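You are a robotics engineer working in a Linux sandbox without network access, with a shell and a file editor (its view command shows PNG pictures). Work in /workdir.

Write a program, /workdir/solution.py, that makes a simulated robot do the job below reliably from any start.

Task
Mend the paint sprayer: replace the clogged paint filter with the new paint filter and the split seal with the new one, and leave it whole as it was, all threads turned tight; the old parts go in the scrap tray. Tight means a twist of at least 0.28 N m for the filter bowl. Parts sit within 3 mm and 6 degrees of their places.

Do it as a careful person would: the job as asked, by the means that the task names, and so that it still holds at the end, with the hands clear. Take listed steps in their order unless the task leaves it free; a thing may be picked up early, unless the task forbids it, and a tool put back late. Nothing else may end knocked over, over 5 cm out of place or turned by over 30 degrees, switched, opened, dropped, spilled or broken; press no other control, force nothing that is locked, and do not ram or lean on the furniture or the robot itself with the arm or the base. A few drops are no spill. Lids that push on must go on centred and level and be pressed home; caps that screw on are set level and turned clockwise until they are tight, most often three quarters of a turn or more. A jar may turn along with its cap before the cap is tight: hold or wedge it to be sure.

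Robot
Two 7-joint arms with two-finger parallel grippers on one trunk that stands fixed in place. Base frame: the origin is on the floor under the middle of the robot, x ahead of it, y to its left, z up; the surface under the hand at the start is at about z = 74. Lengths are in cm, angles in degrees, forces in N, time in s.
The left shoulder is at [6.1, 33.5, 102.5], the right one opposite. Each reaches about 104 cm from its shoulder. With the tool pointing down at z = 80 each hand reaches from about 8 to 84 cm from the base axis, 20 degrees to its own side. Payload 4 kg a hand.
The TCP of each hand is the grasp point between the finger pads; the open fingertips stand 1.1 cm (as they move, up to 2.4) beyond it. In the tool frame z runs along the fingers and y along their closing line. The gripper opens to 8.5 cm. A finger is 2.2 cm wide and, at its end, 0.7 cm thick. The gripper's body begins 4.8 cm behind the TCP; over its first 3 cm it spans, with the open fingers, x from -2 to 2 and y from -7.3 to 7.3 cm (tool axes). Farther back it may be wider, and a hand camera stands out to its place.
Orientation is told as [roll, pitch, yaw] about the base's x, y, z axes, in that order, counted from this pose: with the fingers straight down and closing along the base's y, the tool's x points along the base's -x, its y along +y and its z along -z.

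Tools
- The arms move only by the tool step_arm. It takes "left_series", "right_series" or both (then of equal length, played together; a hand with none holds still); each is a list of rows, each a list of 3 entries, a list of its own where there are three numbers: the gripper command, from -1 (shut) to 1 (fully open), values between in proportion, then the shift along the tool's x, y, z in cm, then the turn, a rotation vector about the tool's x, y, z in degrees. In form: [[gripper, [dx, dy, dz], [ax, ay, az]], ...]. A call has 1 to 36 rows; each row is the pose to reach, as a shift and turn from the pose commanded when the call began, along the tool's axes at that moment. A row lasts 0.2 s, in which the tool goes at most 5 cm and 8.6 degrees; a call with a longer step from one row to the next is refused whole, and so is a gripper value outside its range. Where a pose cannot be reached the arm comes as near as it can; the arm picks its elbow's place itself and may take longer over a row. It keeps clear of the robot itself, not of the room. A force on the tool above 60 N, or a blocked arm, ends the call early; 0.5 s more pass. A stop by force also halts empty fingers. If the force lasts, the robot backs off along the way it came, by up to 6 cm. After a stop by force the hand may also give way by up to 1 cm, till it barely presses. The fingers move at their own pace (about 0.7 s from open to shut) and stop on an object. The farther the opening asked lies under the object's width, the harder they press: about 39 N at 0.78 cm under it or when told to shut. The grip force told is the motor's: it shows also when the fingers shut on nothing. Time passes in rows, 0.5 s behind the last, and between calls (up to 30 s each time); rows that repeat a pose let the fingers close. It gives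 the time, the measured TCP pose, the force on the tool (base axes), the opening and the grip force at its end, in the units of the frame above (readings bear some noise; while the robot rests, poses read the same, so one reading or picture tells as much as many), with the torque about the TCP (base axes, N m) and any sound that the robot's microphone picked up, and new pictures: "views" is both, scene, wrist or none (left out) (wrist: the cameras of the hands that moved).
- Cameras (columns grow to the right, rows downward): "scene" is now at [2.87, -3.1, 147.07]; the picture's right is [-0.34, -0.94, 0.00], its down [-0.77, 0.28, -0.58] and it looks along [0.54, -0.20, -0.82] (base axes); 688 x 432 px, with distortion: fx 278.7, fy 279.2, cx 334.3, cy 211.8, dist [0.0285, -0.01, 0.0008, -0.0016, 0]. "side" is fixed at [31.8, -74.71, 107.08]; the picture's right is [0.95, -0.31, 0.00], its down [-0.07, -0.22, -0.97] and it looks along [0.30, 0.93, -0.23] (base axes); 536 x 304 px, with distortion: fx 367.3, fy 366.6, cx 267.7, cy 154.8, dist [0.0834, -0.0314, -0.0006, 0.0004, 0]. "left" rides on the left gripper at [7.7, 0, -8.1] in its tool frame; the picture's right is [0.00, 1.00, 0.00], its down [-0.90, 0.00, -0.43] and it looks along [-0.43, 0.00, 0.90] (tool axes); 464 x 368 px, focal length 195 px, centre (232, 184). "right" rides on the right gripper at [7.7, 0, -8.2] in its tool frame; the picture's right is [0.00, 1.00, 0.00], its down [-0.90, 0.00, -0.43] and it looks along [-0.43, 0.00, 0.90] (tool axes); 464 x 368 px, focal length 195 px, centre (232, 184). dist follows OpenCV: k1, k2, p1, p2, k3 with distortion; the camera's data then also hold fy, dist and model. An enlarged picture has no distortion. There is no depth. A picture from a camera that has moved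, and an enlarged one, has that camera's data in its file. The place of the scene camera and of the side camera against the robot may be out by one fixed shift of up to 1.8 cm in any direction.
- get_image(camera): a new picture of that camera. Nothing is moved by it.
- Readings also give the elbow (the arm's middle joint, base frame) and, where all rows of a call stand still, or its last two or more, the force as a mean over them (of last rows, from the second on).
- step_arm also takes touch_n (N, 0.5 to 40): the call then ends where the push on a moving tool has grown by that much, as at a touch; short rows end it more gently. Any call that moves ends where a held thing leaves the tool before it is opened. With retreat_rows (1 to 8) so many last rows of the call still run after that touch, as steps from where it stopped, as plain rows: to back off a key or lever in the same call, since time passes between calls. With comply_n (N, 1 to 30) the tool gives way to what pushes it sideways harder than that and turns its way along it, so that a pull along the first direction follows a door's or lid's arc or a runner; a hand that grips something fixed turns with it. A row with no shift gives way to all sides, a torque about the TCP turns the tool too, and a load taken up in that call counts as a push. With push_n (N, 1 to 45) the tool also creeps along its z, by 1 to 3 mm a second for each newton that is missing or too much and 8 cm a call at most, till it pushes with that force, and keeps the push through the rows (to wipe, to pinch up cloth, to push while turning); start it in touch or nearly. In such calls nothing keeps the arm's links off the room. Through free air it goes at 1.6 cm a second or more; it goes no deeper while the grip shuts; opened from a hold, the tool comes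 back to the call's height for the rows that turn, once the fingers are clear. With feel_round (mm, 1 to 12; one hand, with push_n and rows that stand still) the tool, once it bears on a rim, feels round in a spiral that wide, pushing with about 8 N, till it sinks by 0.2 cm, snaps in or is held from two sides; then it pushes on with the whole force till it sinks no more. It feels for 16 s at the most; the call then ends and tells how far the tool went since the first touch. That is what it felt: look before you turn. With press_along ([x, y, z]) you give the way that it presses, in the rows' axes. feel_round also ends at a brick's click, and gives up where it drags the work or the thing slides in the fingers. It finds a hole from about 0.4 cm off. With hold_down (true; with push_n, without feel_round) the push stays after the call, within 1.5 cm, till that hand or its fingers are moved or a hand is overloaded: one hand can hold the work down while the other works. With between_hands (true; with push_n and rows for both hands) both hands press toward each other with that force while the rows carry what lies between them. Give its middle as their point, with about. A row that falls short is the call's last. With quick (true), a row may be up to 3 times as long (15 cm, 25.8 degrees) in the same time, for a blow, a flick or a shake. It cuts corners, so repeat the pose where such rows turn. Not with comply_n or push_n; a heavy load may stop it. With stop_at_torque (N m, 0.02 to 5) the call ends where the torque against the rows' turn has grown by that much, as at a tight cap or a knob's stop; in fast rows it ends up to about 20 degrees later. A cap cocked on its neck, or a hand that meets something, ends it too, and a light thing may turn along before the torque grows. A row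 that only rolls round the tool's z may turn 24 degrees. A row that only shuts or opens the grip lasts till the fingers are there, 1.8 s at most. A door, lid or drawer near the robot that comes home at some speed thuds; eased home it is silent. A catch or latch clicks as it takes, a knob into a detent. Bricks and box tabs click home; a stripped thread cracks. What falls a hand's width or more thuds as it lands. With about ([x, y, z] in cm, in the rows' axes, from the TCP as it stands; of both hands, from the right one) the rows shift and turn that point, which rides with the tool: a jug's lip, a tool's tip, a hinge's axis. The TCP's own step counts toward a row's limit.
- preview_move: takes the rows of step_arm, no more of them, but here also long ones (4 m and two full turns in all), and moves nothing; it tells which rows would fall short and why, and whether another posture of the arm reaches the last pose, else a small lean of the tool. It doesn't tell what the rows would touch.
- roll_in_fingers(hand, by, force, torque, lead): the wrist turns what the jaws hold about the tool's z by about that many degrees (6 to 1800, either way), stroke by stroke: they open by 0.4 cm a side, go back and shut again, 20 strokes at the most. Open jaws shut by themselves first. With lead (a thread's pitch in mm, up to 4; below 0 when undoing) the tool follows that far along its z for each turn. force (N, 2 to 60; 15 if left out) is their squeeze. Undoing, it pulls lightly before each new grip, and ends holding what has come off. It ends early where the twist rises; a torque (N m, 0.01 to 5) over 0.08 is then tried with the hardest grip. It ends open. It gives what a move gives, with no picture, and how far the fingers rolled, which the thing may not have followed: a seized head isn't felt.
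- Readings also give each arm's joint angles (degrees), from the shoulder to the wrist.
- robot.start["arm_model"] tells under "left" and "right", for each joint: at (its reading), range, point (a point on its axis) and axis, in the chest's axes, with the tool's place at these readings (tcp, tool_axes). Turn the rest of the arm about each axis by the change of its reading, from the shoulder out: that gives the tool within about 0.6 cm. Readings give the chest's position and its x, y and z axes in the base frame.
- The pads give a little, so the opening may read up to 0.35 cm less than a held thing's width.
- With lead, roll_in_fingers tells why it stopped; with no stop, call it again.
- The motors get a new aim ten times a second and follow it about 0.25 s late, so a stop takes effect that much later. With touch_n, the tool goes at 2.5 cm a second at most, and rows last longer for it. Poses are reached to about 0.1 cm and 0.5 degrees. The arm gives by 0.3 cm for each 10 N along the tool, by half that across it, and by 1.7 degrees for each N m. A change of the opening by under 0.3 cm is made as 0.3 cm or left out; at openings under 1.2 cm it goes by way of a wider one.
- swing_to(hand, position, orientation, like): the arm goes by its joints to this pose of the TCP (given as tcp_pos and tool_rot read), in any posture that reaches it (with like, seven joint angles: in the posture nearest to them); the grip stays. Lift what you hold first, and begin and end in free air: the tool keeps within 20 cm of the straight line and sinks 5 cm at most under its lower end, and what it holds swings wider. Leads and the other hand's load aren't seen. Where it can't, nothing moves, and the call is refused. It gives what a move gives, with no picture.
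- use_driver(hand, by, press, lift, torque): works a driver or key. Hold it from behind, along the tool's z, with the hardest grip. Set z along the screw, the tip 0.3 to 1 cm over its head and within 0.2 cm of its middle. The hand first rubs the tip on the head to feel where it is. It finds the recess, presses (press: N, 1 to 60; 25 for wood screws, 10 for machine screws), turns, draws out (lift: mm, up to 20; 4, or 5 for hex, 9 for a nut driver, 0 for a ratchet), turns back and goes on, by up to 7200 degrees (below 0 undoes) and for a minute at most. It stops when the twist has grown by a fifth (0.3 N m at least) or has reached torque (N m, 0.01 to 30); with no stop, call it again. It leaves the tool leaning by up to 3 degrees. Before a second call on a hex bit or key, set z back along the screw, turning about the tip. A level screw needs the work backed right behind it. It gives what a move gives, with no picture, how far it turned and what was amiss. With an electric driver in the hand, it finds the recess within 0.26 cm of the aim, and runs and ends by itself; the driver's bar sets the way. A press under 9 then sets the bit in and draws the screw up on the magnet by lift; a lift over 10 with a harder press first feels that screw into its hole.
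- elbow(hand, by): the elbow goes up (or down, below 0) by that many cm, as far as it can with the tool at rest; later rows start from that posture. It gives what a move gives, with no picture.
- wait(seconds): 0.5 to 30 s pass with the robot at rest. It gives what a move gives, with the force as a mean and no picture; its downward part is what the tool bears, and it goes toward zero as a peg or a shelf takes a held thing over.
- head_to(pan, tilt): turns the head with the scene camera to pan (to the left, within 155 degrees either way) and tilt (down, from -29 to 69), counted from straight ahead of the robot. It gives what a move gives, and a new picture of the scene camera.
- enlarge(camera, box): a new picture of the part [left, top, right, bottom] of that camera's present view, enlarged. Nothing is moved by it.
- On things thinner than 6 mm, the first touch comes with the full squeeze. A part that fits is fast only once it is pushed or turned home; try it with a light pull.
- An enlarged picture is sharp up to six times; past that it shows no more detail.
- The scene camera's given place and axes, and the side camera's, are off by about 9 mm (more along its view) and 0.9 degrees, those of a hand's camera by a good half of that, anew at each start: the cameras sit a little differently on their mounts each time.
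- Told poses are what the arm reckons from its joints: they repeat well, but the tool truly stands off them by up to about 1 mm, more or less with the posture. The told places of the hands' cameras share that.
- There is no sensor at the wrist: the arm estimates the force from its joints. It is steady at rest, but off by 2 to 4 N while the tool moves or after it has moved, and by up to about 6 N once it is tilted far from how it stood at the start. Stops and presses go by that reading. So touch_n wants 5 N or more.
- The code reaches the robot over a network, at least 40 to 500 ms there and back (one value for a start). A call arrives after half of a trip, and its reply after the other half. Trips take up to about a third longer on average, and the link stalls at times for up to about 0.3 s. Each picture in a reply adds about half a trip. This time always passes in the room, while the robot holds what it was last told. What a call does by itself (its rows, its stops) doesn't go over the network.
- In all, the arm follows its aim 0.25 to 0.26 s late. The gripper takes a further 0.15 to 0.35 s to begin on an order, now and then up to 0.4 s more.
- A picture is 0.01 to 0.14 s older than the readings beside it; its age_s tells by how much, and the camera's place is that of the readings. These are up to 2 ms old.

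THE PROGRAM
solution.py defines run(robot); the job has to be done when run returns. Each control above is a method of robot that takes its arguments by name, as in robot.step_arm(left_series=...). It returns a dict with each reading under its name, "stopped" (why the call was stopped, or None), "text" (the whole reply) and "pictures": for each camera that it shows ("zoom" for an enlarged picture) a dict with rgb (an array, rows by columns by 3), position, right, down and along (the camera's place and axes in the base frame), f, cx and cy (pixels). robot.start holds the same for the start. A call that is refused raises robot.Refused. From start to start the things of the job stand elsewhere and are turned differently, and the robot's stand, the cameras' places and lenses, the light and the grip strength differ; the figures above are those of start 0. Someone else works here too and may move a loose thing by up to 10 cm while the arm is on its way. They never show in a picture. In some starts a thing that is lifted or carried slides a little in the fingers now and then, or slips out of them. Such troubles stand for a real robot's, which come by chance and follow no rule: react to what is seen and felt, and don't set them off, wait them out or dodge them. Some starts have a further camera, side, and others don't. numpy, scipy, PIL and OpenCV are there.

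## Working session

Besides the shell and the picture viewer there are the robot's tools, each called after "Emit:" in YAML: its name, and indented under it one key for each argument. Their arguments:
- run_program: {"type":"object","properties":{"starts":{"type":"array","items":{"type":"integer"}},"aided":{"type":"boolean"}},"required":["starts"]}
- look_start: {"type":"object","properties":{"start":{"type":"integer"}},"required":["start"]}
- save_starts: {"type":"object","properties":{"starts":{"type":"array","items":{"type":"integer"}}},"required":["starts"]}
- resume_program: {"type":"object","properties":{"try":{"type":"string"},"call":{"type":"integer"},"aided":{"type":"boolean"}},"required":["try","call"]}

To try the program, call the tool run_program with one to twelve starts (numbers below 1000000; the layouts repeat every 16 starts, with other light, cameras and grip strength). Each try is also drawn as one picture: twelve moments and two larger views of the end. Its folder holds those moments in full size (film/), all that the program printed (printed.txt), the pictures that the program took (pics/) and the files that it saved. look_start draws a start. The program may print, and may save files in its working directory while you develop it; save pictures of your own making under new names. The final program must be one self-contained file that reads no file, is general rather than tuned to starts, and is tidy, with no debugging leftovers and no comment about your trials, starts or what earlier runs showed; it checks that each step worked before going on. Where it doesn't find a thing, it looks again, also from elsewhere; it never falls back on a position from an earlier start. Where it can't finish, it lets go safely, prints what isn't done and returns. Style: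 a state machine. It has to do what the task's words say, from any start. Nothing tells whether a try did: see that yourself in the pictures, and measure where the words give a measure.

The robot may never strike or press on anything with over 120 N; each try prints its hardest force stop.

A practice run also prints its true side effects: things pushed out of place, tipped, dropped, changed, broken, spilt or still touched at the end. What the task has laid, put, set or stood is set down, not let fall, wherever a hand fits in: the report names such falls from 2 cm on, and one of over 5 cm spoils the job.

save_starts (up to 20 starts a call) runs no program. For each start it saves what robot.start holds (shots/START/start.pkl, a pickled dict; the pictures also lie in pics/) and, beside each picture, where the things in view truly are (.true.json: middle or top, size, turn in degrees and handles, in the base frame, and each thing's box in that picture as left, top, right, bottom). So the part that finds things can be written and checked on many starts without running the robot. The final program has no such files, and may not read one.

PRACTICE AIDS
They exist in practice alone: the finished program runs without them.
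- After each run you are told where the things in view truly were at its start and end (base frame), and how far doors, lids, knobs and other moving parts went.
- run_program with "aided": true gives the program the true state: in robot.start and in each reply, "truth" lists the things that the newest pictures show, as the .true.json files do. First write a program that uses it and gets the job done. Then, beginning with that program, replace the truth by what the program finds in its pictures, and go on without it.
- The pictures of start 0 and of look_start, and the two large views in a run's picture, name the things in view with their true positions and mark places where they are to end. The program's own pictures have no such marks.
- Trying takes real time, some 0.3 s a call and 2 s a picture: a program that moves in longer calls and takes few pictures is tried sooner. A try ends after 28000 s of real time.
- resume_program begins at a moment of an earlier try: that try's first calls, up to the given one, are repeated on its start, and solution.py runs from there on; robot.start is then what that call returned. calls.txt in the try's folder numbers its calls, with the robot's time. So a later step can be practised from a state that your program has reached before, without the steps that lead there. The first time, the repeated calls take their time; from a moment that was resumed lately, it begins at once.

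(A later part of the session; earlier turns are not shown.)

```bash
cd /workdir && cat src/00_header.py src/10_geometry.py src/30_arm.py
```

```text
"""Mends the paint sprayer: a new filter and a new seal go under the filter bowl.

The job is a state machine (class Job). Things are found by their colour and measured by
fitting their outlines to the pictures of the hand cameras, whose mounts are calibrated first.
Grips and routes are chosen against a model of the bench. Lengths are in cm, angles in degrees.
"""
import collections
import copy
import functools
import itertools

import cv2
import numpy as np
from scipy.optimize import least_squares
from scipy.spatial.transform import Rotation

UP = np.array([0.0, 0.0, 1.0])
FINGERS_DOWN = np.diag([-1.0, 1.0, -1.0])
BENCH_Z = 74.0
TALLEST = 17.5                  # over the bench, nothing of the job stands higher in its place
UNKNOWN_HEIGHT = 28.0           # beside the job's things, others may stand this high
FARTHEST = 100.0                # from the robot's axis, nothing of the job stands farther
REST_PLACE, REST_HEADING = np.array([43.0, 46.0, 111.0]), 85.0       # of the left hand; the right one mirrors it
REST_JOINTS = [-19.0, 10.0, 0.0, 83.0, 0.0, 87.0, 114.0]
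MOUNT_SPREAD = np.array([0.5, 0.5, 0.8, 0.6, 0.6, 0.6])

# The sprayer, from the foot of its neck: x toward the motor's end, y toward the gearbox.
SPRAYER_BOXES = {
    "plate": ((-4.0, -3.7, 0.0), (4.0, 18.7, 0.8)),
    "motor plate": ((4.0, 7.4, 0.0), (19.2, 18.7, 0.8)),
    "manifold": ((-2.6, -2.6, 0.8), (2.6, 2.6, 4.6)),
    "outlet": ((-6.0, -0.9, 1.7), (-2.6, 0.9, 3.5)),
    "pipe": ((-1.3, 2.6, 0.8), (1.3, 10.5, 4.0)),
    "pump": ((-2.4, 10.5, 0.8), (2.4, 15.5, 7.0)),
    "gearbox": ((-3.0, 8.5, 6.7), (6.2, 18.0, 12.3)),
    "pedestal": ((3.0, 8.6, 0.8), (6.3, 17.5, 7.0)),
    "motor foot": ((6.2, 9.7, 0.8), (16.6, 16.4, 4.5)),
}
MOTOR = ((11.9, 13.05, 7.7), (1, 0, 0), 4.75, 11.4)                   # middle, axis, radius, length
GEARBOX_ROUNDING, GEARBOX_TOP = 1.3, 12.3
NECK_STEPS = ((2.1, 4.6, 6.2), (1.8, 6.2, 6.8), (1.45, 6.8, 7.7))     # radius, foot, top
NECK_TOP_RIMS = ((1.44, 7.66), (1.31, 7.68), (1.23, 7.54))            # radius, height
NECK_SIDE_RIMS = ((2.03, 6.17), (1.79, 6.76), (1.45, 6.8))
NECK_SEAT = 6.8                 # the seal and the filter stand at this height
NECK_TOP = 7.7
BOWL_HOME = 5.2                 # the height of the tight bowl's lower edge
THREAD_LENGTH = 0.8
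THREAD_PITCH_MM = 2
THREAD_DEGREES = 1440
TIGHT_TORQUE, LEAST_TORQUE = 0.5, 0.38          # N m; the second is for a weak grip

# The block on whose peg the new seal waits, from the peg's foot: x toward its empty socket.
BLOCK_BOX = ((-3.0, -3.0, 0.0), (10.0, 3.0, 1.2))
PEG_RADIUS, PEG_SHOULDER = 1.75, 2.4
SOCKET_AT, SOCKET_RADIUS, SOCKET_TOP = 6.75, 1.7, 2.5

TRAY_HALF, TRAY_WALL, TRAY_HEIGHT, TRAY_FLOOR = 6.5, 0.5, 3.0, 0.4
TRAY_BOX = ((-TRAY_HALF, -TRAY_HALF, 0.0), (TRAY_HALF, TRAY_HALF, TRAY_HEIGHT))

FILTER_RADIUS, FILTER_LENGTH, FILTER_CAP, FILTER_BEVEL = 1.18, 7.2, 1.1, 0.1
MESH_RADIUS, FILTER_BORE = 1.1, 0.67
SEAL_RADIUS, SEAL_THICKNESS, SEAL_OUTLINE = 2.06, 0.48, 0.4
BOWL_LENGTH, CAP_RADIUS, CAP_LENGTH, TUBE_RADIUS, COLLAR_RADIUS = 10.8, 2.49, 1.8, 2.25, 2.7
BOWL_LYING = 2.6                # the height of its middle when it lies
BOWL_STEPS = ((2.5, 0.15, 1.8), (2.25, 1.8, 8.7), (2.7, 8.7, 10.8))   # radius, from and to depth under the top
CAP_RIMS = ((2.2, 0.0), (2.5, 0.3), (2.5, 1.8))                       # radius, depth under the top
COLLAR_RIMS = ((2.25, 8.6), (2.7, 8.77), (2.7, 10.8))
MOUTH_RIMS = ((2.7, 0.0), (2.15, 0.0))                                # of the bowl when it is upside down

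WRIST_JOINT = ((0, 0, -31.0), (0, 0, 1), 7.5, 6.0)                    # middle, axis, radius, length
FULL_OPENING = 8.5
PAD_HALF_WIDTH = 1.1
FINGER_ROOM, TIGHT_ROOM = 1.6, 0.8              # the fingers open this much wider than a part
SQUEEZE = 0.9                   # and are told to shut this much narrower
HOVER = 4.5                     # from this far above its place a part is looked at
BOWL_RISE = 9.5                 # lifted by this much, the bowl is clear of the filter
SEAL_RELEASE = 1.05             # over the bench, a seal's middle is brought this low before the fingers feel on
FIT_NUDGES = ((0, 0), (0, 0), (1, 0), (-1, 0), (0, 1), (0, -1))

# The ways to grip each part: (cost, slant, distance from the fingertips, and perhaps depth under its top).
SEAL_GRIPS = [(0, 0, 0.6), (0.6, 12, 0.55), (1, -12, 0.55), (2, 22, 0.5), (2.5, -22, 0.5), (30, 0, 0.1)]
GRIPS = {
    "bowl": [(0, 0, 1.4)],
    "old seal": SEAL_GRIPS,
    "new seal": SEAL_GRIPS,
    "new filter": [(0, 0, 1.2), (0.3, 12, 1.2), (0.8, -15, 1.2), (2, -30, 1.2), (4, -45, 1.0), (5, -45, 0.35),
                   (8, 45, 0.35)],
    "old filter": [(0, 45, 0.35), (0.5, -45, 0.35), (0, 0, 1.2), (0.5, 20, 1.2), (0.5, -20, 1.2), (1, 0, 0.9),
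                   (0, 90, 0.8), (0, -90, 0.8), (1, 70, 0.5), (1, -70, 0.5), (3, 90, 0.25), (3, -90, 0.25)],
}
TIPPING_GRIPS = [(0, 45, 1.2, 5.2), (0.5, -45, 1.2, 5.2)]     # for standing up a bowl that lies
LENGTHWISE = 360                # in place of a slant: the fingers close along the part's axis
SPARE_GRIPS = {                 # for bringing a part out of an awkward place; by an end, the bowl may swing
    "bowl": [(extra + swing * abs(np.sin(np.radians(slant))) + (slant < 0) / 2, slant, bite, depth)
             for extra, bite in ((0, 1.2), (3, 0.5))
             for depth, swing, least, most in ((1.3, 5, 0, 120), (5.2, 0, 45, 135), (9.7, 25, 60, 180))
             for slant in range(-most, most + 1, 15) if abs(slant) >= least],
    "filter": [(extra, slant, bite, depth) for extra, bite in ((0, 0.8), (3, 0.25))
               for slant in range(-90, 91, 15) for depth in (1.3, FILTER_LENGTH / 2)]
              + [(extra, LENGTHWISE, bite, aside) for extra, bite in ((4, 0.8), (7, 0.25)) for aside in (-0.3, 0.3)],
    "seal": [(abs(slant) / 10, slant, 0.1) for slant in (0, 12, -12)] + SEAL_GRIPS,
}
AWKWARD_COST = 100.0            # a part whose usual grips cost more than this is brought out first
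OLD_PARTS = ("old filter", "old seal")
STEP_TRIES = 5                  # a state is entered this often at most, but for these:
MORE_TRIES = {"decide": 150, "recover": 20, "look_over": 20, "find_part": 70, "bring_out": 12}

HUES = {                        # from, to (degrees), least saturation, least brightness
    "red": (335, 370, 0.33, 35),
    "green": (105, 180, 0.13, 25),
    "blue": (203, 245, 0.40, 30),
}
LEAST_STEP = {"orange": 0.015, "red": 0.015, "green": 0.008, "blue": 0.015, "pale": 0.05, "dark": 0.05, "colour": 0.04}
LEAST_CONTRAST = {"orange": 0.035, "pale": 0.15, "dark": 0.15}
PART_LAYERS = {"new seal": "orange", "old seal": "dark", "new filter": "blue", "old filter": "pale", "bowl": "colour"}


class Setback(Exception):
    """A step did not work out; it may be tried again."""


class Awkward(Setback):
    """No hand can take a part to its goal from where it is."""


# ---------------------------------------------------------------- geometry

def unit(v):
    v = np.asarray(v, float)
    return v / np.maximum(np.linalg.norm(v, axis=-1, keepdims=True), 1e-12)


def turn(vector_deg):
    return Rotation.from_rotvec(np.asarray(vector_deg, float), degrees=True).as_matrix()


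def turn_of(matrix):
    return Rotation.from_matrix(matrix).as_rotvec(degrees=True)


def angle_between(a, b):
    return float(np.degrees(np.arccos(np.clip(np.dot(unit(a), unit(b)), -1, 1))))


def least_turn(a, b):
    """The smallest rotation that takes direction a to direction b."""
    return turn(unit(np.cross(a, b)) * angle_between(a, b))


def frame_about(axis):
    """A rotation whose z is the given axis."""
    axis = unit(axis)
    if axis[2] < -0.99:
        return least_turn(-UP, axis) @ FINGERS_DOWN
    return least_turn(UP, axis)


def flat_distance(a, b):
    return float(np.hypot(a[0] - b[0], a[1] - b[1]))


def at_height(point, z):
    return np.array([point[0], point[1], z], float)


class Pose:
    """A place and an orientation."""

    def __init__(self, p, R):
        self.p, self.R = np.array(p, float), np.array(R, float)

    def to_world(self, points):
        return np.asarray(points, float) @ self.R.T + self.p

    def to_local(self, points):
        return (np.asarray(points, float) - self.p) @ self.R

    def shifted(self, by):
        return Pose(self.p + by, self.R)

    def toward(self, other, share):
        return Pose(self.p + share * (other.p - self.p),
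                    self.R @ turn(share * turn_of(self.R.T @ other.R)))

    def carrying(self, other):
        """The pose that other, given in this frame, has outside it."""
        return Pose(self.to_world(other.p), self.R @ other.R)

    def inverse(self):
        return Pose(-self.p @ self.R, self.R.T)


def level_pose(place, heading):
    return Pose(place, turn(UP * heading))


def heading_of(direction):
    return float(np.degrees(np.arctan2(direction[1], direction[0])))


def wrapped(angle):
    return (angle + 180.0) % 360.0 - 180.0


class Box:
    def __init__(self, name, pose, low, high):
        low, high = np.array(low, float), np.array(high, float)
        self.name, self.half = name, (high - low) / 2
        self.pose = Pose(pose.to_world((low + high) / 2), pose.R)

    def distance(self, points):
        over = np.abs(self.pose.to_local(points)) - self.half
        return np.linalg.norm(np.maximum(over, 0), axis=-1) + np.minimum(over.max(-1), 0)

    def top(self):
        return self.pose.p[2] + np.abs(self.pose.R[2]) @ self.half

    def surface(self, spacing):
        ticks = [np.linspace(-h, h, int(np.ceil(2 * h / spacing)) + 1) for h in self.half]
        grid = np.array(list(itertools.product(*ticks)))
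        return self.pose.to_world(grid[np.isclose(np.abs(grid), self.half).any(1)])


class Cylinder:
    def __init__(self, name, centre, axis, radius, length):
        self.name, self.centre, self.axis = name, np.array(centre, float), unit(axis)
        self.radius, self.length = radius, length

    def distance(self, points):
        offset = points - self.centre
        along = offset @ self.axis
        wide = np.sqrt(np.maximum(np.sum(offset * offset, -1) - along ** 2, 0)) - self.radius
        long = np.abs(along) - self.length / 2
        return np.hypot(np.maximum(wide, 0), np.maximum(long, 0)) + np.minimum(np.maximum(wide, long), 0)

    def top(self):
        rise = min(abs(self.axis[2]), 1.0)
        return self.centre[2] + rise * self.length / 2 + np.sqrt(1 - rise ** 2) * self.radius

    def end(self, sign):
        return self.centre + sign * self.axis * self.length / 2

    def placed(self, centre, axis=UP):
        return Cylinder(self.name, centre, axis, self.radius, self.length)

    def carried(self, pose):
        """The cylinder, given in the pose's frame, as it stands outside it."""
        return self.placed(pose.to_world(self.centre), pose.R @ self.axis)

    def surface(self, spacing):
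        levels = np.linspace(-0.5, 0.5, int(np.ceil(self.length / spacing)) + 1) * self.length
        count = max(8, int(2 * np.pi * self.radius / spacing))
        return np.concatenate([rim(self.centre + h * self.axis, self.axis, self.radius, count)[0] for h in levels])


def rim(centre, axis, radius, count=72):
    """Points of a circle, and their outward directions."""
    angles = np.linspace(0, 2 * np.pi, count, endpoint=False)
    out = np.column_stack([np.cos(angles), np.sin(angles), np.zeros(count)]) @ frame_about(axis).T
    return centre + radius * out, out


def in_sight(eye, points, solids, spare=0.35):
    """Which points the eye sees past the solids; the last bit of each ray is spared."""
    rays = points - eye
    lengths = np.linalg.norm(rays, axis=-1, keepdims=True)
    gone = np.full_like(lengths, 2.6)
    clear = np.ones(lengths.shape, bool)
    for _ in range(70 if solids else 0):
        live = (clear & (gone < lengths - spare))[..., 0]
        if not live.any():
            break
        here = eye + rays[live] / lengths[live] * gone[live]
        room = np.min([solid.distance(here) for solid in solids], axis=0)[:, None]
        clear[live] = room > 0
        gone[live] += np.maximum(room, 0.2)
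    return clear[..., 0]


# ---------------------------------------------------------------- the arms

def fingertip(opening):
    """How far the fingertips stand beyond the TCP."""
    swing = -0.094 + opening / 11.43
    return 5.715 * np.sqrt(1 - swing ** 2) - 3.24


def width_of(load):
    """How wide a part, given in the tool's frame, is where the fingers hold it."""
    if load.name != "bowl":
        return load.length if abs(load.axis[1]) > 0.9 else 2 * load.radius
    depth = load.end(1) @ load.axis
    return 2 * (CAP_RADIUS if depth < 3.2 else TUBE_RADIUS if depth < 7.6 else COLLAR_RADIUS)


def may_swing(load):
    """Whether a load is heavy and held off its balance."""
    return load.name == "bowl" and abs(load.centre[0]) > 2.0


def swings(load, angles):
    """The load as it would sit after swinging by each of the angles about the fingers' closing line."""
    pads = UP * (fingertip(width_of(load)) - 1.0)
    pivot = load.centre + load.axis * np.dot(pads - load.centre, load.axis)
    turns = [turn([0, angle, 0]) for angle in angles]
    return [load.placed(pivot + R @ (load.centre - pivot), R @ load.axis) for R in turns]


def hand_boxes(pose, opening):
    """The hand and the wrist as boxes."""
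    half, tip = opening / 2, fingertip(opening)
    spans = [((-2.0, -4.0, -8.0), (2.0, 4.0, -4.8)),
             ((-3.7, -3.7, -16.0), (3.7, 3.7, -7.8)),
             ((-4.4, -4.4, -35.0), (4.4, 4.4, -16.0)),
             ((-5.5, -2.0, -11.8), (-3.0, 2.0, -7.4)),
             ((3.5, -4.7, -16.5), (8.2, 4.7, -13.2)),
             ((3.5, -1.0, -12.5), (7.0, 1.0, -9.0)),
             ((6.2, -2.2, -10.8), (9.8, 2.2, -7.4))]
    fingers = [(PAD_HALF_WIDTH, half, half + 0.7, tip - 3.75, tip),
               (0.8, half + 0.7, half + 1.3, tip - 3.75, tip - 1.0),
               (1.6, half + 0.3, half + 2.3, tip - 5.0, tip - 3.4),
               (2.0, half * 0.5, half + 3.1, -4.8, tip - 4.6),
               (1.6, 3.0, 6.0 + 0.15 * opening, -9.5 + 0.3 * (FULL_OPENING - opening), -4.2)]
    for x, inner, outer, back, front in fingers:
        spans += [((-x, inner, back), (x, outer, front)), ((-x, -outer, back), (x, -inner, front))]
    return [Box("hand", pose, low, high) for low, high in spans]


@functools.lru_cache(maxsize=None)
def hand_points(tenths):
    """Points over the hand and round the wrist's joint, in the tool's frame, at an opening given in mm."""
    boxes = hand_boxes(Pose(np.zeros(3), np.eye(3)), tenths / 10)
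    return np.concatenate([box.surface(1.1 if box.half.max() < 2.1 else 2.2 if box.half.max() < 5 else 4.4)
                           for box in boxes] + [Cylinder("wrist", *WRIST_JOINT).surface(3.0)])


def split_attitude(R):
    """A tool orientation as its lean from straight down (a level rotation vector) and its heading."""
    lean = least_turn(-UP, R[:, 2])
    return turn_of(lean), heading_of(-(lean.T @ R)[:, 0])


def attitude(lean, heading):
    return turn(lean) @ turn(UP * heading) @ FINGERS_DOWN


def straight(start, goal, step=3.5, degrees=7.5):
    """The poses of a straight move."""
    count = max(np.linalg.norm(goal.p - start.p) / step, np.linalg.norm(turn_of(start.R.T @ goal.R)) / degrees)
    count = max(int(np.ceil(count)), 1)
    return [start.toward(goal, i / count) for i in range(1, count + 1)]


class Arm:
    """One arm with its hand and camera."""

    def __init__(self, robot, side):
        self.robot, self.side = robot, side
        self.outward = 1.0 if side == "left" else -1.0
        start = robot.start
        model = start["arm_model"][side]
        chest = Pose(start["chest position"], np.array(start["chest axes"]).T)
        joints = chest.to_world(model["point"])
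        self.shoulder = joints[1]
        self.upper, self.fore = np.linalg.norm(joints[3] - joints[1]), np.linalg.norm(joints[5] - joints[3])
        self.wrist_length = np.linalg.norm(chest.to_world(model["tcp"]) - joints[5])
        self.grip = 1.0
        still = {side + "_series": [[self.grip, [0, 0, 0], [0, 0, 0]]]}
        self.lens = dict(self.read(robot.step_arm(**still, views="wrist"))["pictures"][side])
        self.camera = self.pose.inverse().carrying(View(self.lens).told)
        self.mount = np.zeros(6)
        self.load = None
        self.rest = Pose(REST_PLACE * [1, self.outward, 1], attitude(np.zeros(3), REST_HEADING * self.outward))

    def read(self, reply):
        self.pose = Pose(reply[self.side + "_tcp_pos"],
                         Rotation.from_euler("xyz", reply[self.side + "_tool_rot"], degrees=True).as_matrix()
                         @ FINGERS_DOWN)
        self.opening = reply[self.side + "_opening"]
        self.force = np.array(reply[self.side + "_contact_force"])
        self.torque = np.array(reply[self.side + "_wrist_torque"])
        self.joints = reply[self.side + "_joint angles"]
        self.roll = self.outward * self.joints[6]
        return reply

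    # -- what the arm can reach

    def posture(self, pose):
        """Spare length of the arm, bend of the wrist, roll of the hand and twist of the forearm at a pose."""
        tool_z = pose.R[:, 2]
        span = pose.p - self.wrist_length * tool_z - self.shoulder
        length, longest = np.linalg.norm(span), self.upper + self.fore
        along = span / length
        usable = min(length, longest - 0.01)
        foot = (self.upper ** 2 - self.fore ** 2 + usable ** 2) / (2 * usable)
        side = unit(np.cross(UP, along))
        bulge = unit(np.cross(along, side) + 0.18 * self.outward * side)
        forearm = unit(usable * along - foot * along - np.sqrt(max(self.upper ** 2 - foot ** 2, 0)) * bulge)
        hinge = np.cross(forearm, tool_z)
        return (longest - length, angle_between(forearm, tool_z), wrapped(270 - heading_of(hinge @ pose.R)),
                angle_between(hinge, np.cross(bulge, along)))

    def strain(self, pose):
        """Nought for an easy pose, infinite for one that is out of reach."""
        spare, bend, roll, twist = self.posture(pose)
        if spare < 1.2 or not 22 < bend < 111 or abs(roll) > 156 or twist > 115:
            return np.inf
        return (0.2 * max(4.0 - spare, 0) ** 2 + 0.015 * max(9.0 - spare, 0) ** 2
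                + 0.005 * max(bend - 98, 38 - bend, 0) ** 2 + 0.001 * max(abs(roll) - 120, 0) ** 2
                + 0.003 * max(twist - 80, 0) ** 2)

    def drawn_in(self, pose, spare=2.0):
        """The pose, moved level toward the shoulder as far as the arm's length and the wrist's bend need."""
        span = pose.p - self.wrist_length * pose.R[:, 2] - self.shoulder
        widest = np.sqrt(max((self.upper + self.fore - spare) ** 2 - span[2] ** 2, 1.0))
        level = at_height(span, 0)
        for back in max(np.linalg.norm(level) - widest, 0) + np.arange(0, 10, 0.5):
            near = pose.shifted(-unit(level) * back)
            if self.posture(near)[1] < 112:
                break
        return near

    def eye(self, pose):
        return pose.carrying(self.camera).to_world(self.mount[:3])

    # -- moving

    def follow(self, poses, hold=1, **options):
        """Plays the poses; gives the reason for an early stop, or None."""
        poses = list(poses)
        while poses:
            start, rows = self.pose, []
            for pose in poses[:36 - hold]:
                turned = turn_of(start.R.T @ pose.R)
                if rows and np.linalg.norm(turned) > 160:
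                    break
                rows.append([self.grip, start.to_local(pose.p).tolist(), turned.tolist()])
            poses = poses[len(rows):]
            reply = self.read(self.robot.step_arm(**{self.side + "_series": rows + rows[-1:] * hold},
                                                  views="none", **options))
            if reply["stopped"]:
                return reply["stopped"]
            if "out of reach" in reply["text"] and np.linalg.norm(start.to_world(rows[-1][1]) - self.pose.p) > 0.6:
                return "the way is out of reach"
        return None

    def go(self, poses, **options):
        stop = self.follow(poses, **options)
        if stop:
            raise Setback(f"the {self.side} hand was stopped: {stop}")

    def shift(self, by, step=2.5, **options):
        self.go(straight(self.pose, self.pose.shifted(by), step), **options)

    def settle(self, goal, within=0.02):
        """Trims the pose in free air till it reads as the goal."""
        for _ in range(4):
            if (np.linalg.norm(goal.p - self.pose.p) < within
                    and np.linalg.norm(turn_of(self.pose.R.T @ goal.R)) < 10 * within):
                return
            self.go(straight(self.pose, goal, 1.5))

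    def feel(self, by, newtons=6.0, step=0.15):
        """Moves gently till a touch; tells whether there was one."""
        return self.follow(straight(self.pose, self.pose.shifted(by), step), touch_n=newtons) is not None

    def feel_round(self, millimetres):
        """Presses lightly down and feels in a spiral for the way in."""
        self.follow([self.pose], hold=2, push_n=8, feel_round=millimetres, press_along=(-UP @ self.pose.R).tolist())

    def roll_part(self, degrees, **options):
        """Turns the threaded part between the fingers; gives how far they rolled, and why they stopped."""
        reply = self.read(self.robot.roll_in_fingers(hand=self.side, by=degrees, force=30,
                                                     lead=THREAD_PITCH_MM * int(np.sign(degrees)), **options))
        self.grip = min(self.opening / FULL_OPENING * 2 - 1, 1.0)
        return abs(reply["fingers rolled"]), reply["stopped"] or ""

    def set_opening(self, width):
        self.grip = float(np.clip(width / FULL_OPENING * 2 - 1, -1, 1))
        self.follow([self.pose], hold=2)

    def holding(self):
        """Whether there is a load between the fingers."""
        return self.load is not None and -0.6 < self.opening - width_of(self.load) < 0.4

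    def check_hold(self):
        if self.load is not None and not self.holding():
            raise Setback(f"the {self.load.name} is not in the fingers")

    def unwind(self):
        """At rest, takes up the usual posture if the joints stand far from it."""
        if np.abs(np.subtract(self.joints, REST_JOINTS)).max() > 70:
            log('UNWIND',self.side,self.joints)
            self.swing_to_rest()

    def swing_to_rest(self):
        angles = Rotation.from_matrix(self.rest.R @ FINGERS_DOWN).as_euler("xyz", degrees=True)
        self.read(self.robot.swing_to(hand=self.side, position=self.rest.p.tolist(), orientation=angles.tolist(),
                                      like=REST_JOINTS))

    # -- looking

    def look(self, points=None, past_load=True):
        """A picture from the hand's camera, enlarged on the points if there are any."""
        if points is None:
            picture = self.robot.get_image(camera=self.side)["pictures"][self.side]
        else:
            whole = View(self.lens)
            whole.told = self.pose.carrying(self.camera)
            whole.remount(self.mount)
            picture = enlarged(self.robot, self.side, whole, points)
        view = View(picture, self.mount)
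        view.tool = view.told.carrying(self.camera.inverse())
        view.blockers = hand_boxes(view.tool, self.opening)
        if past_load and self.load is not None:
            view.blockers.append(self.load.carried(view.tool))
        return view


def enlarged(robot, camera, whole, points):
    height, width = whole.rgb.shape[:2]
    pixels, size = whole.project(points), np.array([width, height])
    half = np.clip((pixels.max(0) - pixels.min(0)) / 2, size / 12, size / 2)
    middle = np.clip((pixels.max(0) + pixels.min(0)) / 2, half, size - half)
    box = [int(v) for v in np.concatenate([middle - half, middle + half])]
    return robot.enlarge(camera=camera, box=box)["pictures"]["zoom"]


def ball(centre, radius):
    return centre + radius * np.vstack([np.eye(3), -np.eye(3)])
```

```bash
cd /workdir && cat src/40_bench.py
```

```text
# ---------------------------------------------------------------- the bench

def filter_at(name, centre, axis=UP):
    return Cylinder(name, centre, axis, FILTER_RADIUS, FILTER_LENGTH)


def seal_at(name, centre, axis=UP):
    return Cylinder(name, centre, axis, SEAL_RADIUS, SEAL_THICKNESS)


def bowl_at(centre, axis=UP):
    return Cylinder("bowl", centre, axis, CAP_RADIUS, BOWL_LENGTH)


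def post(name, foot, radius, low, high):
    return Cylinder(name, foot + UP * (low + high) / 2, UP, radius, high - low)


class Bench:
    """What is known of the things on the bench."""

    def __init__(self):
        self.sprayer = self.block = self.tray = self.front = None
        self.parts = {}
        self.missing = {}           # for each part whose place is in doubt, where to look first
        self.snags = []             # poses that a hand has set out for and not reached
        self.clear_ground()

    def neck(self, height):
        return self.sprayer.p + UP * height

    def gearbox_top(self):
        return at_height(self.sprayer.to_world(np.mean(SPRAYER_BOXES["gearbox"], axis=0)), BENCH_Z + GEARBOX_TOP)

    def home(self, name, foot=None):
        """A part as it sits in the whole sprayer, whose neck has its foot there."""
        foot = self.sprayer.p if foot is None else foot
        if name == "bowl":
            return bowl_at(foot + UP * (BOWL_HOME + BOWL_LENGTH / 2))
        if "filter" in name:
            return filter_at(name, foot + UP * (NECK_SEAT + FILTER_LENGTH / 2))
        return seal_at(name, foot + UP * (NECK_SEAT + SEAL_THICKNESS / 2))

    def on_neck(self, part):
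        return flat_distance(part.centre, self.sprayer.p) < 1.5 and part.axis[2] > 0.8

    def at_home(self, part):
        home = self.home(part.name).centre
        return (flat_distance(part.centre, home) < 0.5 and abs(part.centre[2] - home[2]) < 0.45
                and angle_between(part.axis, UP) < 7)

    def askew(self, part):
        """Whether a part leans on something, so that it neither stands nor lies."""
        return 0.01 < abs(part.axis[2]) < 0.999 and not self.on_neck(part)

    def in_tray(self, point):
        return self.tray is not None and np.abs(self.tray.to_local(point)[:2]).max() < TRAY_HALF - TRAY_WALL

    def movable(self):
        """The names of the tall parts that can be taken out of a hand's way."""
        return [name for name, part in self.parts.items()
                if "seal" not in name and (name == "old filter" or not self.on_neck(part))]

    def without(self, name):
        """The bench as it would be with a part taken away."""
        bench = copy.copy(self)
        bench.parts = {other: part for other, part in self.parts.items() if other != name}
        return bench

    def level_under(self, point):
        """The height of the level that lies under a point."""
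        tops = [box.top() for box in self.solids() if isinstance(box, Box) and box.top() < point[2] + 0.3
                and box.distance(at_height(point, box.top() - 0.05)) < 0]
        return max(tops + [BENCH_Z + TRAY_FLOOR * self.in_tray(point)])

    def record(self, part, eye=None):
        """Notes a part's place, set square on what bears it if it stands or lies very nearly so.

        A part that was seen from an eye well above it is kept on its line of sight."""
        upright = part.axis[2] > 0.5
        axis = UP if upright else unit(at_height(part.axis, 0))
        over = part.centre[2] - self.level_under(part.centre) - (part.length / 2 if upright else part.radius)
        if angle_between(axis, part.axis) < 7 and -2.0 < over < 0.7 and not self.on_neck(part):
            sight = UP if eye is None or angle_between(eye - part.centre, UP) > 55 else eye - part.centre
            part = part.placed(part.centre - over * sight / sight[2], axis)
        self.parts[part.name] = part
        self.missing.pop(part.name, None)

    def doubt(self, name, *places):
        """Has a part looked for again, first where it was last known and at these places."""
        last = [self.parts.pop(name).centre] if name in self.parts else []
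        self.missing[name] = last + list(places) + self.missing.get(name, [])

    def solids(self, without=()):
        solids = [Box("bench", level_pose(UP * BENCH_Z, 0), (-200, -200, -20), (200, 200, 0))]
        if self.sprayer is not None:
            solids += [Box(name, self.sprayer, low, high) for name, (low, high) in SPRAYER_BOXES.items()]
            solids += [post("neck", self.sprayer.p, *step) for step in NECK_STEPS]
            solids.append(Cylinder("motor", *MOTOR).carried(self.sprayer))
        if self.block is not None:
            solids += [Box("block", self.block, *BLOCK_BOX),
                       post("peg", self.block.p, PEG_RADIUS, 0, PEG_SHOULDER + SEAL_THICKNESS),
                       post("socket", self.block.to_world([SOCKET_AT, 0, 0]), SOCKET_RADIUS, 0, SOCKET_TOP)]
        if self.tray is not None:
            solids += [Box("tray", Pose(self.tray.p, self.tray.R @ turn(UP * side)),
                           (TRAY_HALF - TRAY_WALL, -TRAY_HALF, 0), (TRAY_HALF, TRAY_HALF, TRAY_HEIGHT))
                       for side in (0, 90, 180, 270)]
        return [solid for solid in solids + list(self.parts.values()) if solid.name not in without]

    def cruising_height(self):
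        """A height that clears everything on the bench."""
        unseen = TALLEST if self.sprayer is None or self.missing else 0.0
        if "bowl" in self.missing:
            unseen = GEARBOX_TOP + BOWL_LENGTH
        return max(max(solid.top() for solid in self.solids()) + 2.5, BENCH_Z + unseen + 1.5)

    def claim(self, points):
        """Widens the ground that the job's things are known to cover."""
        self.ground = np.concatenate([self.ground, np.atleast_2d(points)[:, :2]])

    def outside(self, points, before=0.0):
        """How far points lie beyond that ground, with a strip before it added."""
        corners = np.concatenate([self.ground, self.ground - [before, 0.0]]).astype(np.float32)
        corners = cv2.convexHull(corners, clockwise=False)[:, 0].astype(float)
        sides = unit(np.roll(corners, -1, 0) - corners)
        normals = np.column_stack([sides[:, 1], -sides[:, 0]])
        return (points[..., :2] @ normals.T - np.sum(corners * normals, 1)).max(-1)

    def trespass(self, points):
        """How deep points reach into the space where other things may stand."""
        return np.minimum(self.outside(points, 14.0), BENCH_Z + UNKNOWN_HEIGHT - points[:, 2]).max()

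    def clear_ground(self):
        self.ground = np.zeros((0, 2))


# ---------------------------------------------------------------- planning

def body_of(opening, load=None):
    """Points over the hand and what it holds, wherever that may swing, in the tool's frame."""
    loads = [] if load is None else swings(load, range(-90, 91, 30)) if may_swing(load) else [load]
    return np.concatenate([hand_points(int(round(opening * 10)))] + [load.surface(1.0) for load in loads])


def raised(pose, body, height):
    return pose.shifted(UP * max(height - pose.to_world(body)[:, 2].min(), 0))


def subdivided(corners):
    return [pose for start, goal in zip(corners, corners[1:]) for pose in straight(start, goal)]


def load_for(part, slant, bite, depth=1.3):
    """The part in the tool's frame when it is gripped at a depth under its top, bite from the fingertips.

    With a slant above nought the hand leans so that its camera is on the upper side.
    Gripped lengthwise, the part lies by depth to the camera's side."""
    if slant == LENGTHWISE:
        return part.placed([depth, 0, fingertip(part.length) - bite], [0, 1, 0])
    axis = np.array([np.sin(np.radians(slant)), 0, -np.cos(np.radians(slant))])
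    centre = UP * (fingertip(2 * part.radius) - bite) - axis * (part.length / 2 - depth) * (depth < part.length)
    return Cylinder(part.name, centre, axis, part.radius, part.length)


def way_out(pose):
    """The direction, as near to upward as can be, in which open fingers slide off a part."""
    return unit(UP - pose.R[:, 1] * pose.R[2, 1])


def aligned(pose, load, target):
    """The nearest pose that has the load where the target is."""
    R = least_turn(pose.R @ load.axis, target.axis) @ pose.R
    return Pose(target.centre - R @ load.centre, R)


def holding_poses(load, target, step):
    """Each (cost, pose) round the target's axis that has the load there, with the fingers pointing downward.

    Round a part that lies, the fingers had best be level with each other."""
    across = np.eye(3)[1 if abs(load.axis[1]) < 0.9 else 0]
    across = unit(across - load.axis * (load.axis @ across))
    in_tool = np.column_stack([np.cross(across, load.axis), across, load.axis])
    frame = turn(UP * heading_of(target.axis)) @ turn([0, angle_between(UP, target.axis), 0])
    turns = [frame @ turn(UP * spin) @ in_tool.T for spin in range(0, 360, step)]
    return [(12 * abs(R[2, 1]), Pose(target.centre - R @ load.centre, R)) for R in turns if R[2, 2] < -0.5]


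class Planner:
    """Weighs poses and routes against the bench; for a cramped place, more finely and with less room to spare."""

    def __init__(self, bench, cramped=False):
        self.bench = bench
        self.finger_room, self.spin_step = (TIGHT_ROOM, 5) if cramped else (FINGER_ROOM, 15)

    def risk(self, poses, body, without=()):
        """Nought where the body stays well clear at all the poses, infinite where it touches."""
        points = np.concatenate([pose.to_world(body) for pose in poses])
        risk = 0.1 * max(self.bench.trespass(points) - 3.0, 0) ** 2
        solids = self.bench.solids(without)
        points = points[points[:, 2] < max(solid.top() for solid in solids) + 2]
        for solid in solids if len(points) else ():
            room = solid.distance(points).min()
            if room < 0.05:
                return np.inf
            risk += max(2.0 - room, 0) ** 2 / (room + 0.1)
        return risk

    def climb(self, arm, pose, body, height=None):
        """The poses from this one up till the body is above a height, or else the cruising height."""
        rise = raised(pose, body, height or self.bench.cruising_height()).p[2] - pose.p[2]
        return [pose] + [arm.drawn_in(pose.shifted(UP * h), min(2.0, arm.posture(pose)[0]))
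                         for h in np.linspace(0, rise, int(np.ceil(rise / 2.8)) + 1)[1:]]

    def sweep(self, arm, start, goal, body, height):
        """Poses from start to goal that keep the body above a height; the hand rolls the way that its wrist allows."""
        (lean0, heading0), (lean1, heading1) = split_attitude(start.R), split_attitude(goal.R)
        spare = min(2.0, arm.posture(start)[0], arm.posture(goal)[0])
        short, best = wrapped(heading1 - heading0), None
        for swing in (short, short - 360 * np.sign(short)):
            count = np.ceil(max(np.linalg.norm(goal.p - start.p) / 3.2,
                                np.hypot(swing, np.linalg.norm(lean1 - lean0)) / 6.5, 1))
            poses = [Pose(start.p + s * (goal.p - start.p), attitude(lean0 + s * (lean1 - lean0), heading0 + s * swing))
                     for s in np.linspace(0, 1, int(count) + 1)]
            poses[1:-1] = [arm.drawn_in(raised(pose, body, height), spare) for pose in poses[1:-1]]
            rolls = np.unwrap([arm.roll] + [arm.posture(pose)[2] for pose in poses], period=360)
            if best is None or abs(rolls[-1]) < best[0] - 20:
                best = abs(rolls[-1]), poses
        return best[1]

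    def route(self, arm, goal):
        """Up, across and down; but straight to a near goal, and low with a load, if the way is free."""
        body, cruising = body_of(arm.opening, arm.load), self.bench.cruising_height()
        heights = [BENCH_Z] if np.linalg.norm(goal.p - arm.pose.p) < 8 else []
        if arm.load is not None:
            heights += list(np.arange(BENCH_Z + HOVER - 0.5, cruising - 1.0, 2.0))
        for height in heights + [cruising]:
            up, down = self.climb(arm, arm.pose, body, height), self.climb(arm, goal, body, height)[::-1]
            across = self.sweep(arm, up[-1], down[0], body, height)
            checked = across + [pose.toward(then, 0.5) for pose, then in zip(across, across[1:])]
            if height == cruising or self.risk(checked, body) < self.risk([up[-1], down[0]], body) + 0.2 < np.inf:
                return subdivided(up[:-1] + across + down[1:])

    def effort(self, arm, pose):
        """A small cost for the way to a pose."""
        return 0.01 * np.linalg.norm(pose.p - arm.pose.p) + 0.002 * abs(arm.posture(pose)[2] - arm.roll)

    def best_pose(self, arm, load, targets, rise, limit=np.inf):
        """The (cost, pose, target) that is best for taking or leaving the load at one of the (cost, target)s.

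        The hand comes and goes straight down and up by rise."""
        width, best = width_of(load), (limit, None, None)
        hand = np.concatenate([body_of(width)[::2], body_of(min(width + self.finger_room, FULL_OPENING))])
        laden = body_of(width, load)
        options = [(cost + roll + arm.strain(pose) + arm.strain(pose.shifted(UP * rise)) + self.effort(arm, pose),
                    pose, target)
                   for cost, target in targets for roll, pose in holding_poses(load, target, self.spin_step)]
        for cost, pose, target in sorted(options, key=lambda option: option[0]):
            if cost >= best[0]:
                break
            cost += self.risk([pose, pose.shifted(way_out(pose) * 2.0)], hand, [load.name])
            cost += 25 * sum(flat_distance(pose.p, snag.p) < 7 and angle_between(pose.R[:, 2], snag.R[:, 2]) < 20
                             for snag in self.bench.snags)
            if cost < best[0]:
                climb = self.climb(arm, pose.shifted(UP * rise), laden)
                cost += 0.5 * self.risk(climb, hand[::2], [load.name])
                best = min(best, (cost, pose, target), key=lambda option: option[0])
        return best

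    def best_grip(self, arms, part, grips, targets, rises, limit=np.inf):
        """The (arm, load, pose, part) that is best for taking the part to one of the targets, or None.

        rises are for the taking and the leaving. A filter that lies may be taken by either end."""
        ends = [part] + ([part.placed(part.centre, -part.axis)] if "filter" in part.name and part.axis[2] < 0.5 else [])
        least, best = limit, None
        for (cost, *grip), arm in itertools.product(sorted(grips), arms):
            load = load_for(part, *grip)
            taking, pose, end = self.best_pose(arm, load, [(cost, end) for end in ends], rises[0], least)
            if pose is not None:
                leaving, there, _ = self.best_pose(arm, load, targets, rises[1], least - taking)
                if there is not None:
                    least, best = taking + leaving, (arm, load, pose, end)
        return best

    def handy(self, arms, targets, grips):
        """The targets from which a hand can take the part up again in one of the grips, with that cost added."""
        rated = []
        for cost, target in targets:
            least = np.inf
            for (extra, *grip), arm in itertools.product(sorted(grips), arms):
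                least = self.best_pose(arm, load_for(target, *grip), [(cost + extra, target)], HOVER, least)[0]
            rated += [(least, target)] if least < np.inf else []
        return rated

    def viewpoints(self, arm, point, radius, eyes):
        """Each (cost, pose, eye's number) that puts the camera at one of the eyes with a free view round the point."""
        body, found = body_of(arm.opening, arm.load), []
        lowest = self.bench.cruising_height()
        leans = [np.zeros(3)] + [size * turn(UP * way)[0] for size in (14, 28) for way in range(0, 360, 60)]
        for lean, heading in itertools.product(leans, range(0, 360, 30)):
            R = attitude(lean, heading)
            hang = (body @ R[2]).min()
            for k, eye in enumerate(eyes):
                pose = Pose(eye - R @ arm.camera.to_world(arm.mount[:3]), R)
                x, y, z = (point - eye) @ R
                wide = np.degrees(radius / np.linalg.norm(point - eye))
                if (pose.p[2] + hang > lowest and -15 + wide < np.degrees(np.arctan2(-x, z)) < 30 - wide
                        and abs(np.degrees(np.arctan2(y, z))) < 42 - wide):
                    cost = arm.strain(pose)
                    if cost < np.inf:
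                        found.append((cost + self.risk([pose], body[::3]), pose, k))
        return found

    def eyes_over(self, point, radius, slopes):
        """Places for a camera, above a point and aside from it by these slopes."""
        height = max(self.bench.cruising_height() + 13.5 - point[2], 2.9 * radius)
        return [point + height * (UP + slope * turn(UP * way)[0])
                for slope in slopes for way in (range(0, 360, 60) if slope else (0,))]

    def calibration_poses(self, arm, point, count=6):
        """Views of a point that tell the most about the camera's mount, in the order of the wrist's roll."""
        options = self.viewpoints(arm, point, 3.0, self.eyes_over(point, 3.0, (0, 0.3, 0.6)))
        options = [(cost, pose) for cost, pose, _ in options if cost < 2.0]
        if len(options) < count:
            return []

        def swayed(seen):
            return np.hstack([-np.eye(3), np.radians(np.cross(np.eye(3), seen))])

        lessons = []
        for _, pose in options:
            camera = pose.carrying(arm.camera)
            x, y, z = seen = camera.to_local(point)
            lens = np.array([[1, 0, -x / z], [0, 1, -y / z], [0, 0, 0.25]]) / 0.04
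            slopes = lens @ np.hstack([swayed(seen), camera.R.T])
            lessons.append(slopes.T @ slopes)
        wanted = np.vstack([swayed(arm.camera.to_local([0, 0, depth])) for depth in (0, 8, 20)])
        known, chosen = np.diag(np.concatenate([MOUNT_SPREAD, [3.0, 3.0, 0.1]]) ** -2), []
        for _ in range(count):
            doubt = np.einsum("ij,njk,ik->n", wanted, np.linalg.inv(known + np.array(lessons))[:, :6, :6], wanted)
            best = int(np.argmin(np.log(doubt) + 0.03 * np.array([cost for cost, _ in options])))
            known = known + lessons.pop(best)
            chosen.append(options.pop(best)[1])
        return sorted(chosen, key=lambda pose: abs(arm.posture(pose)[2] - 180 * np.sign(arm.roll)))
```

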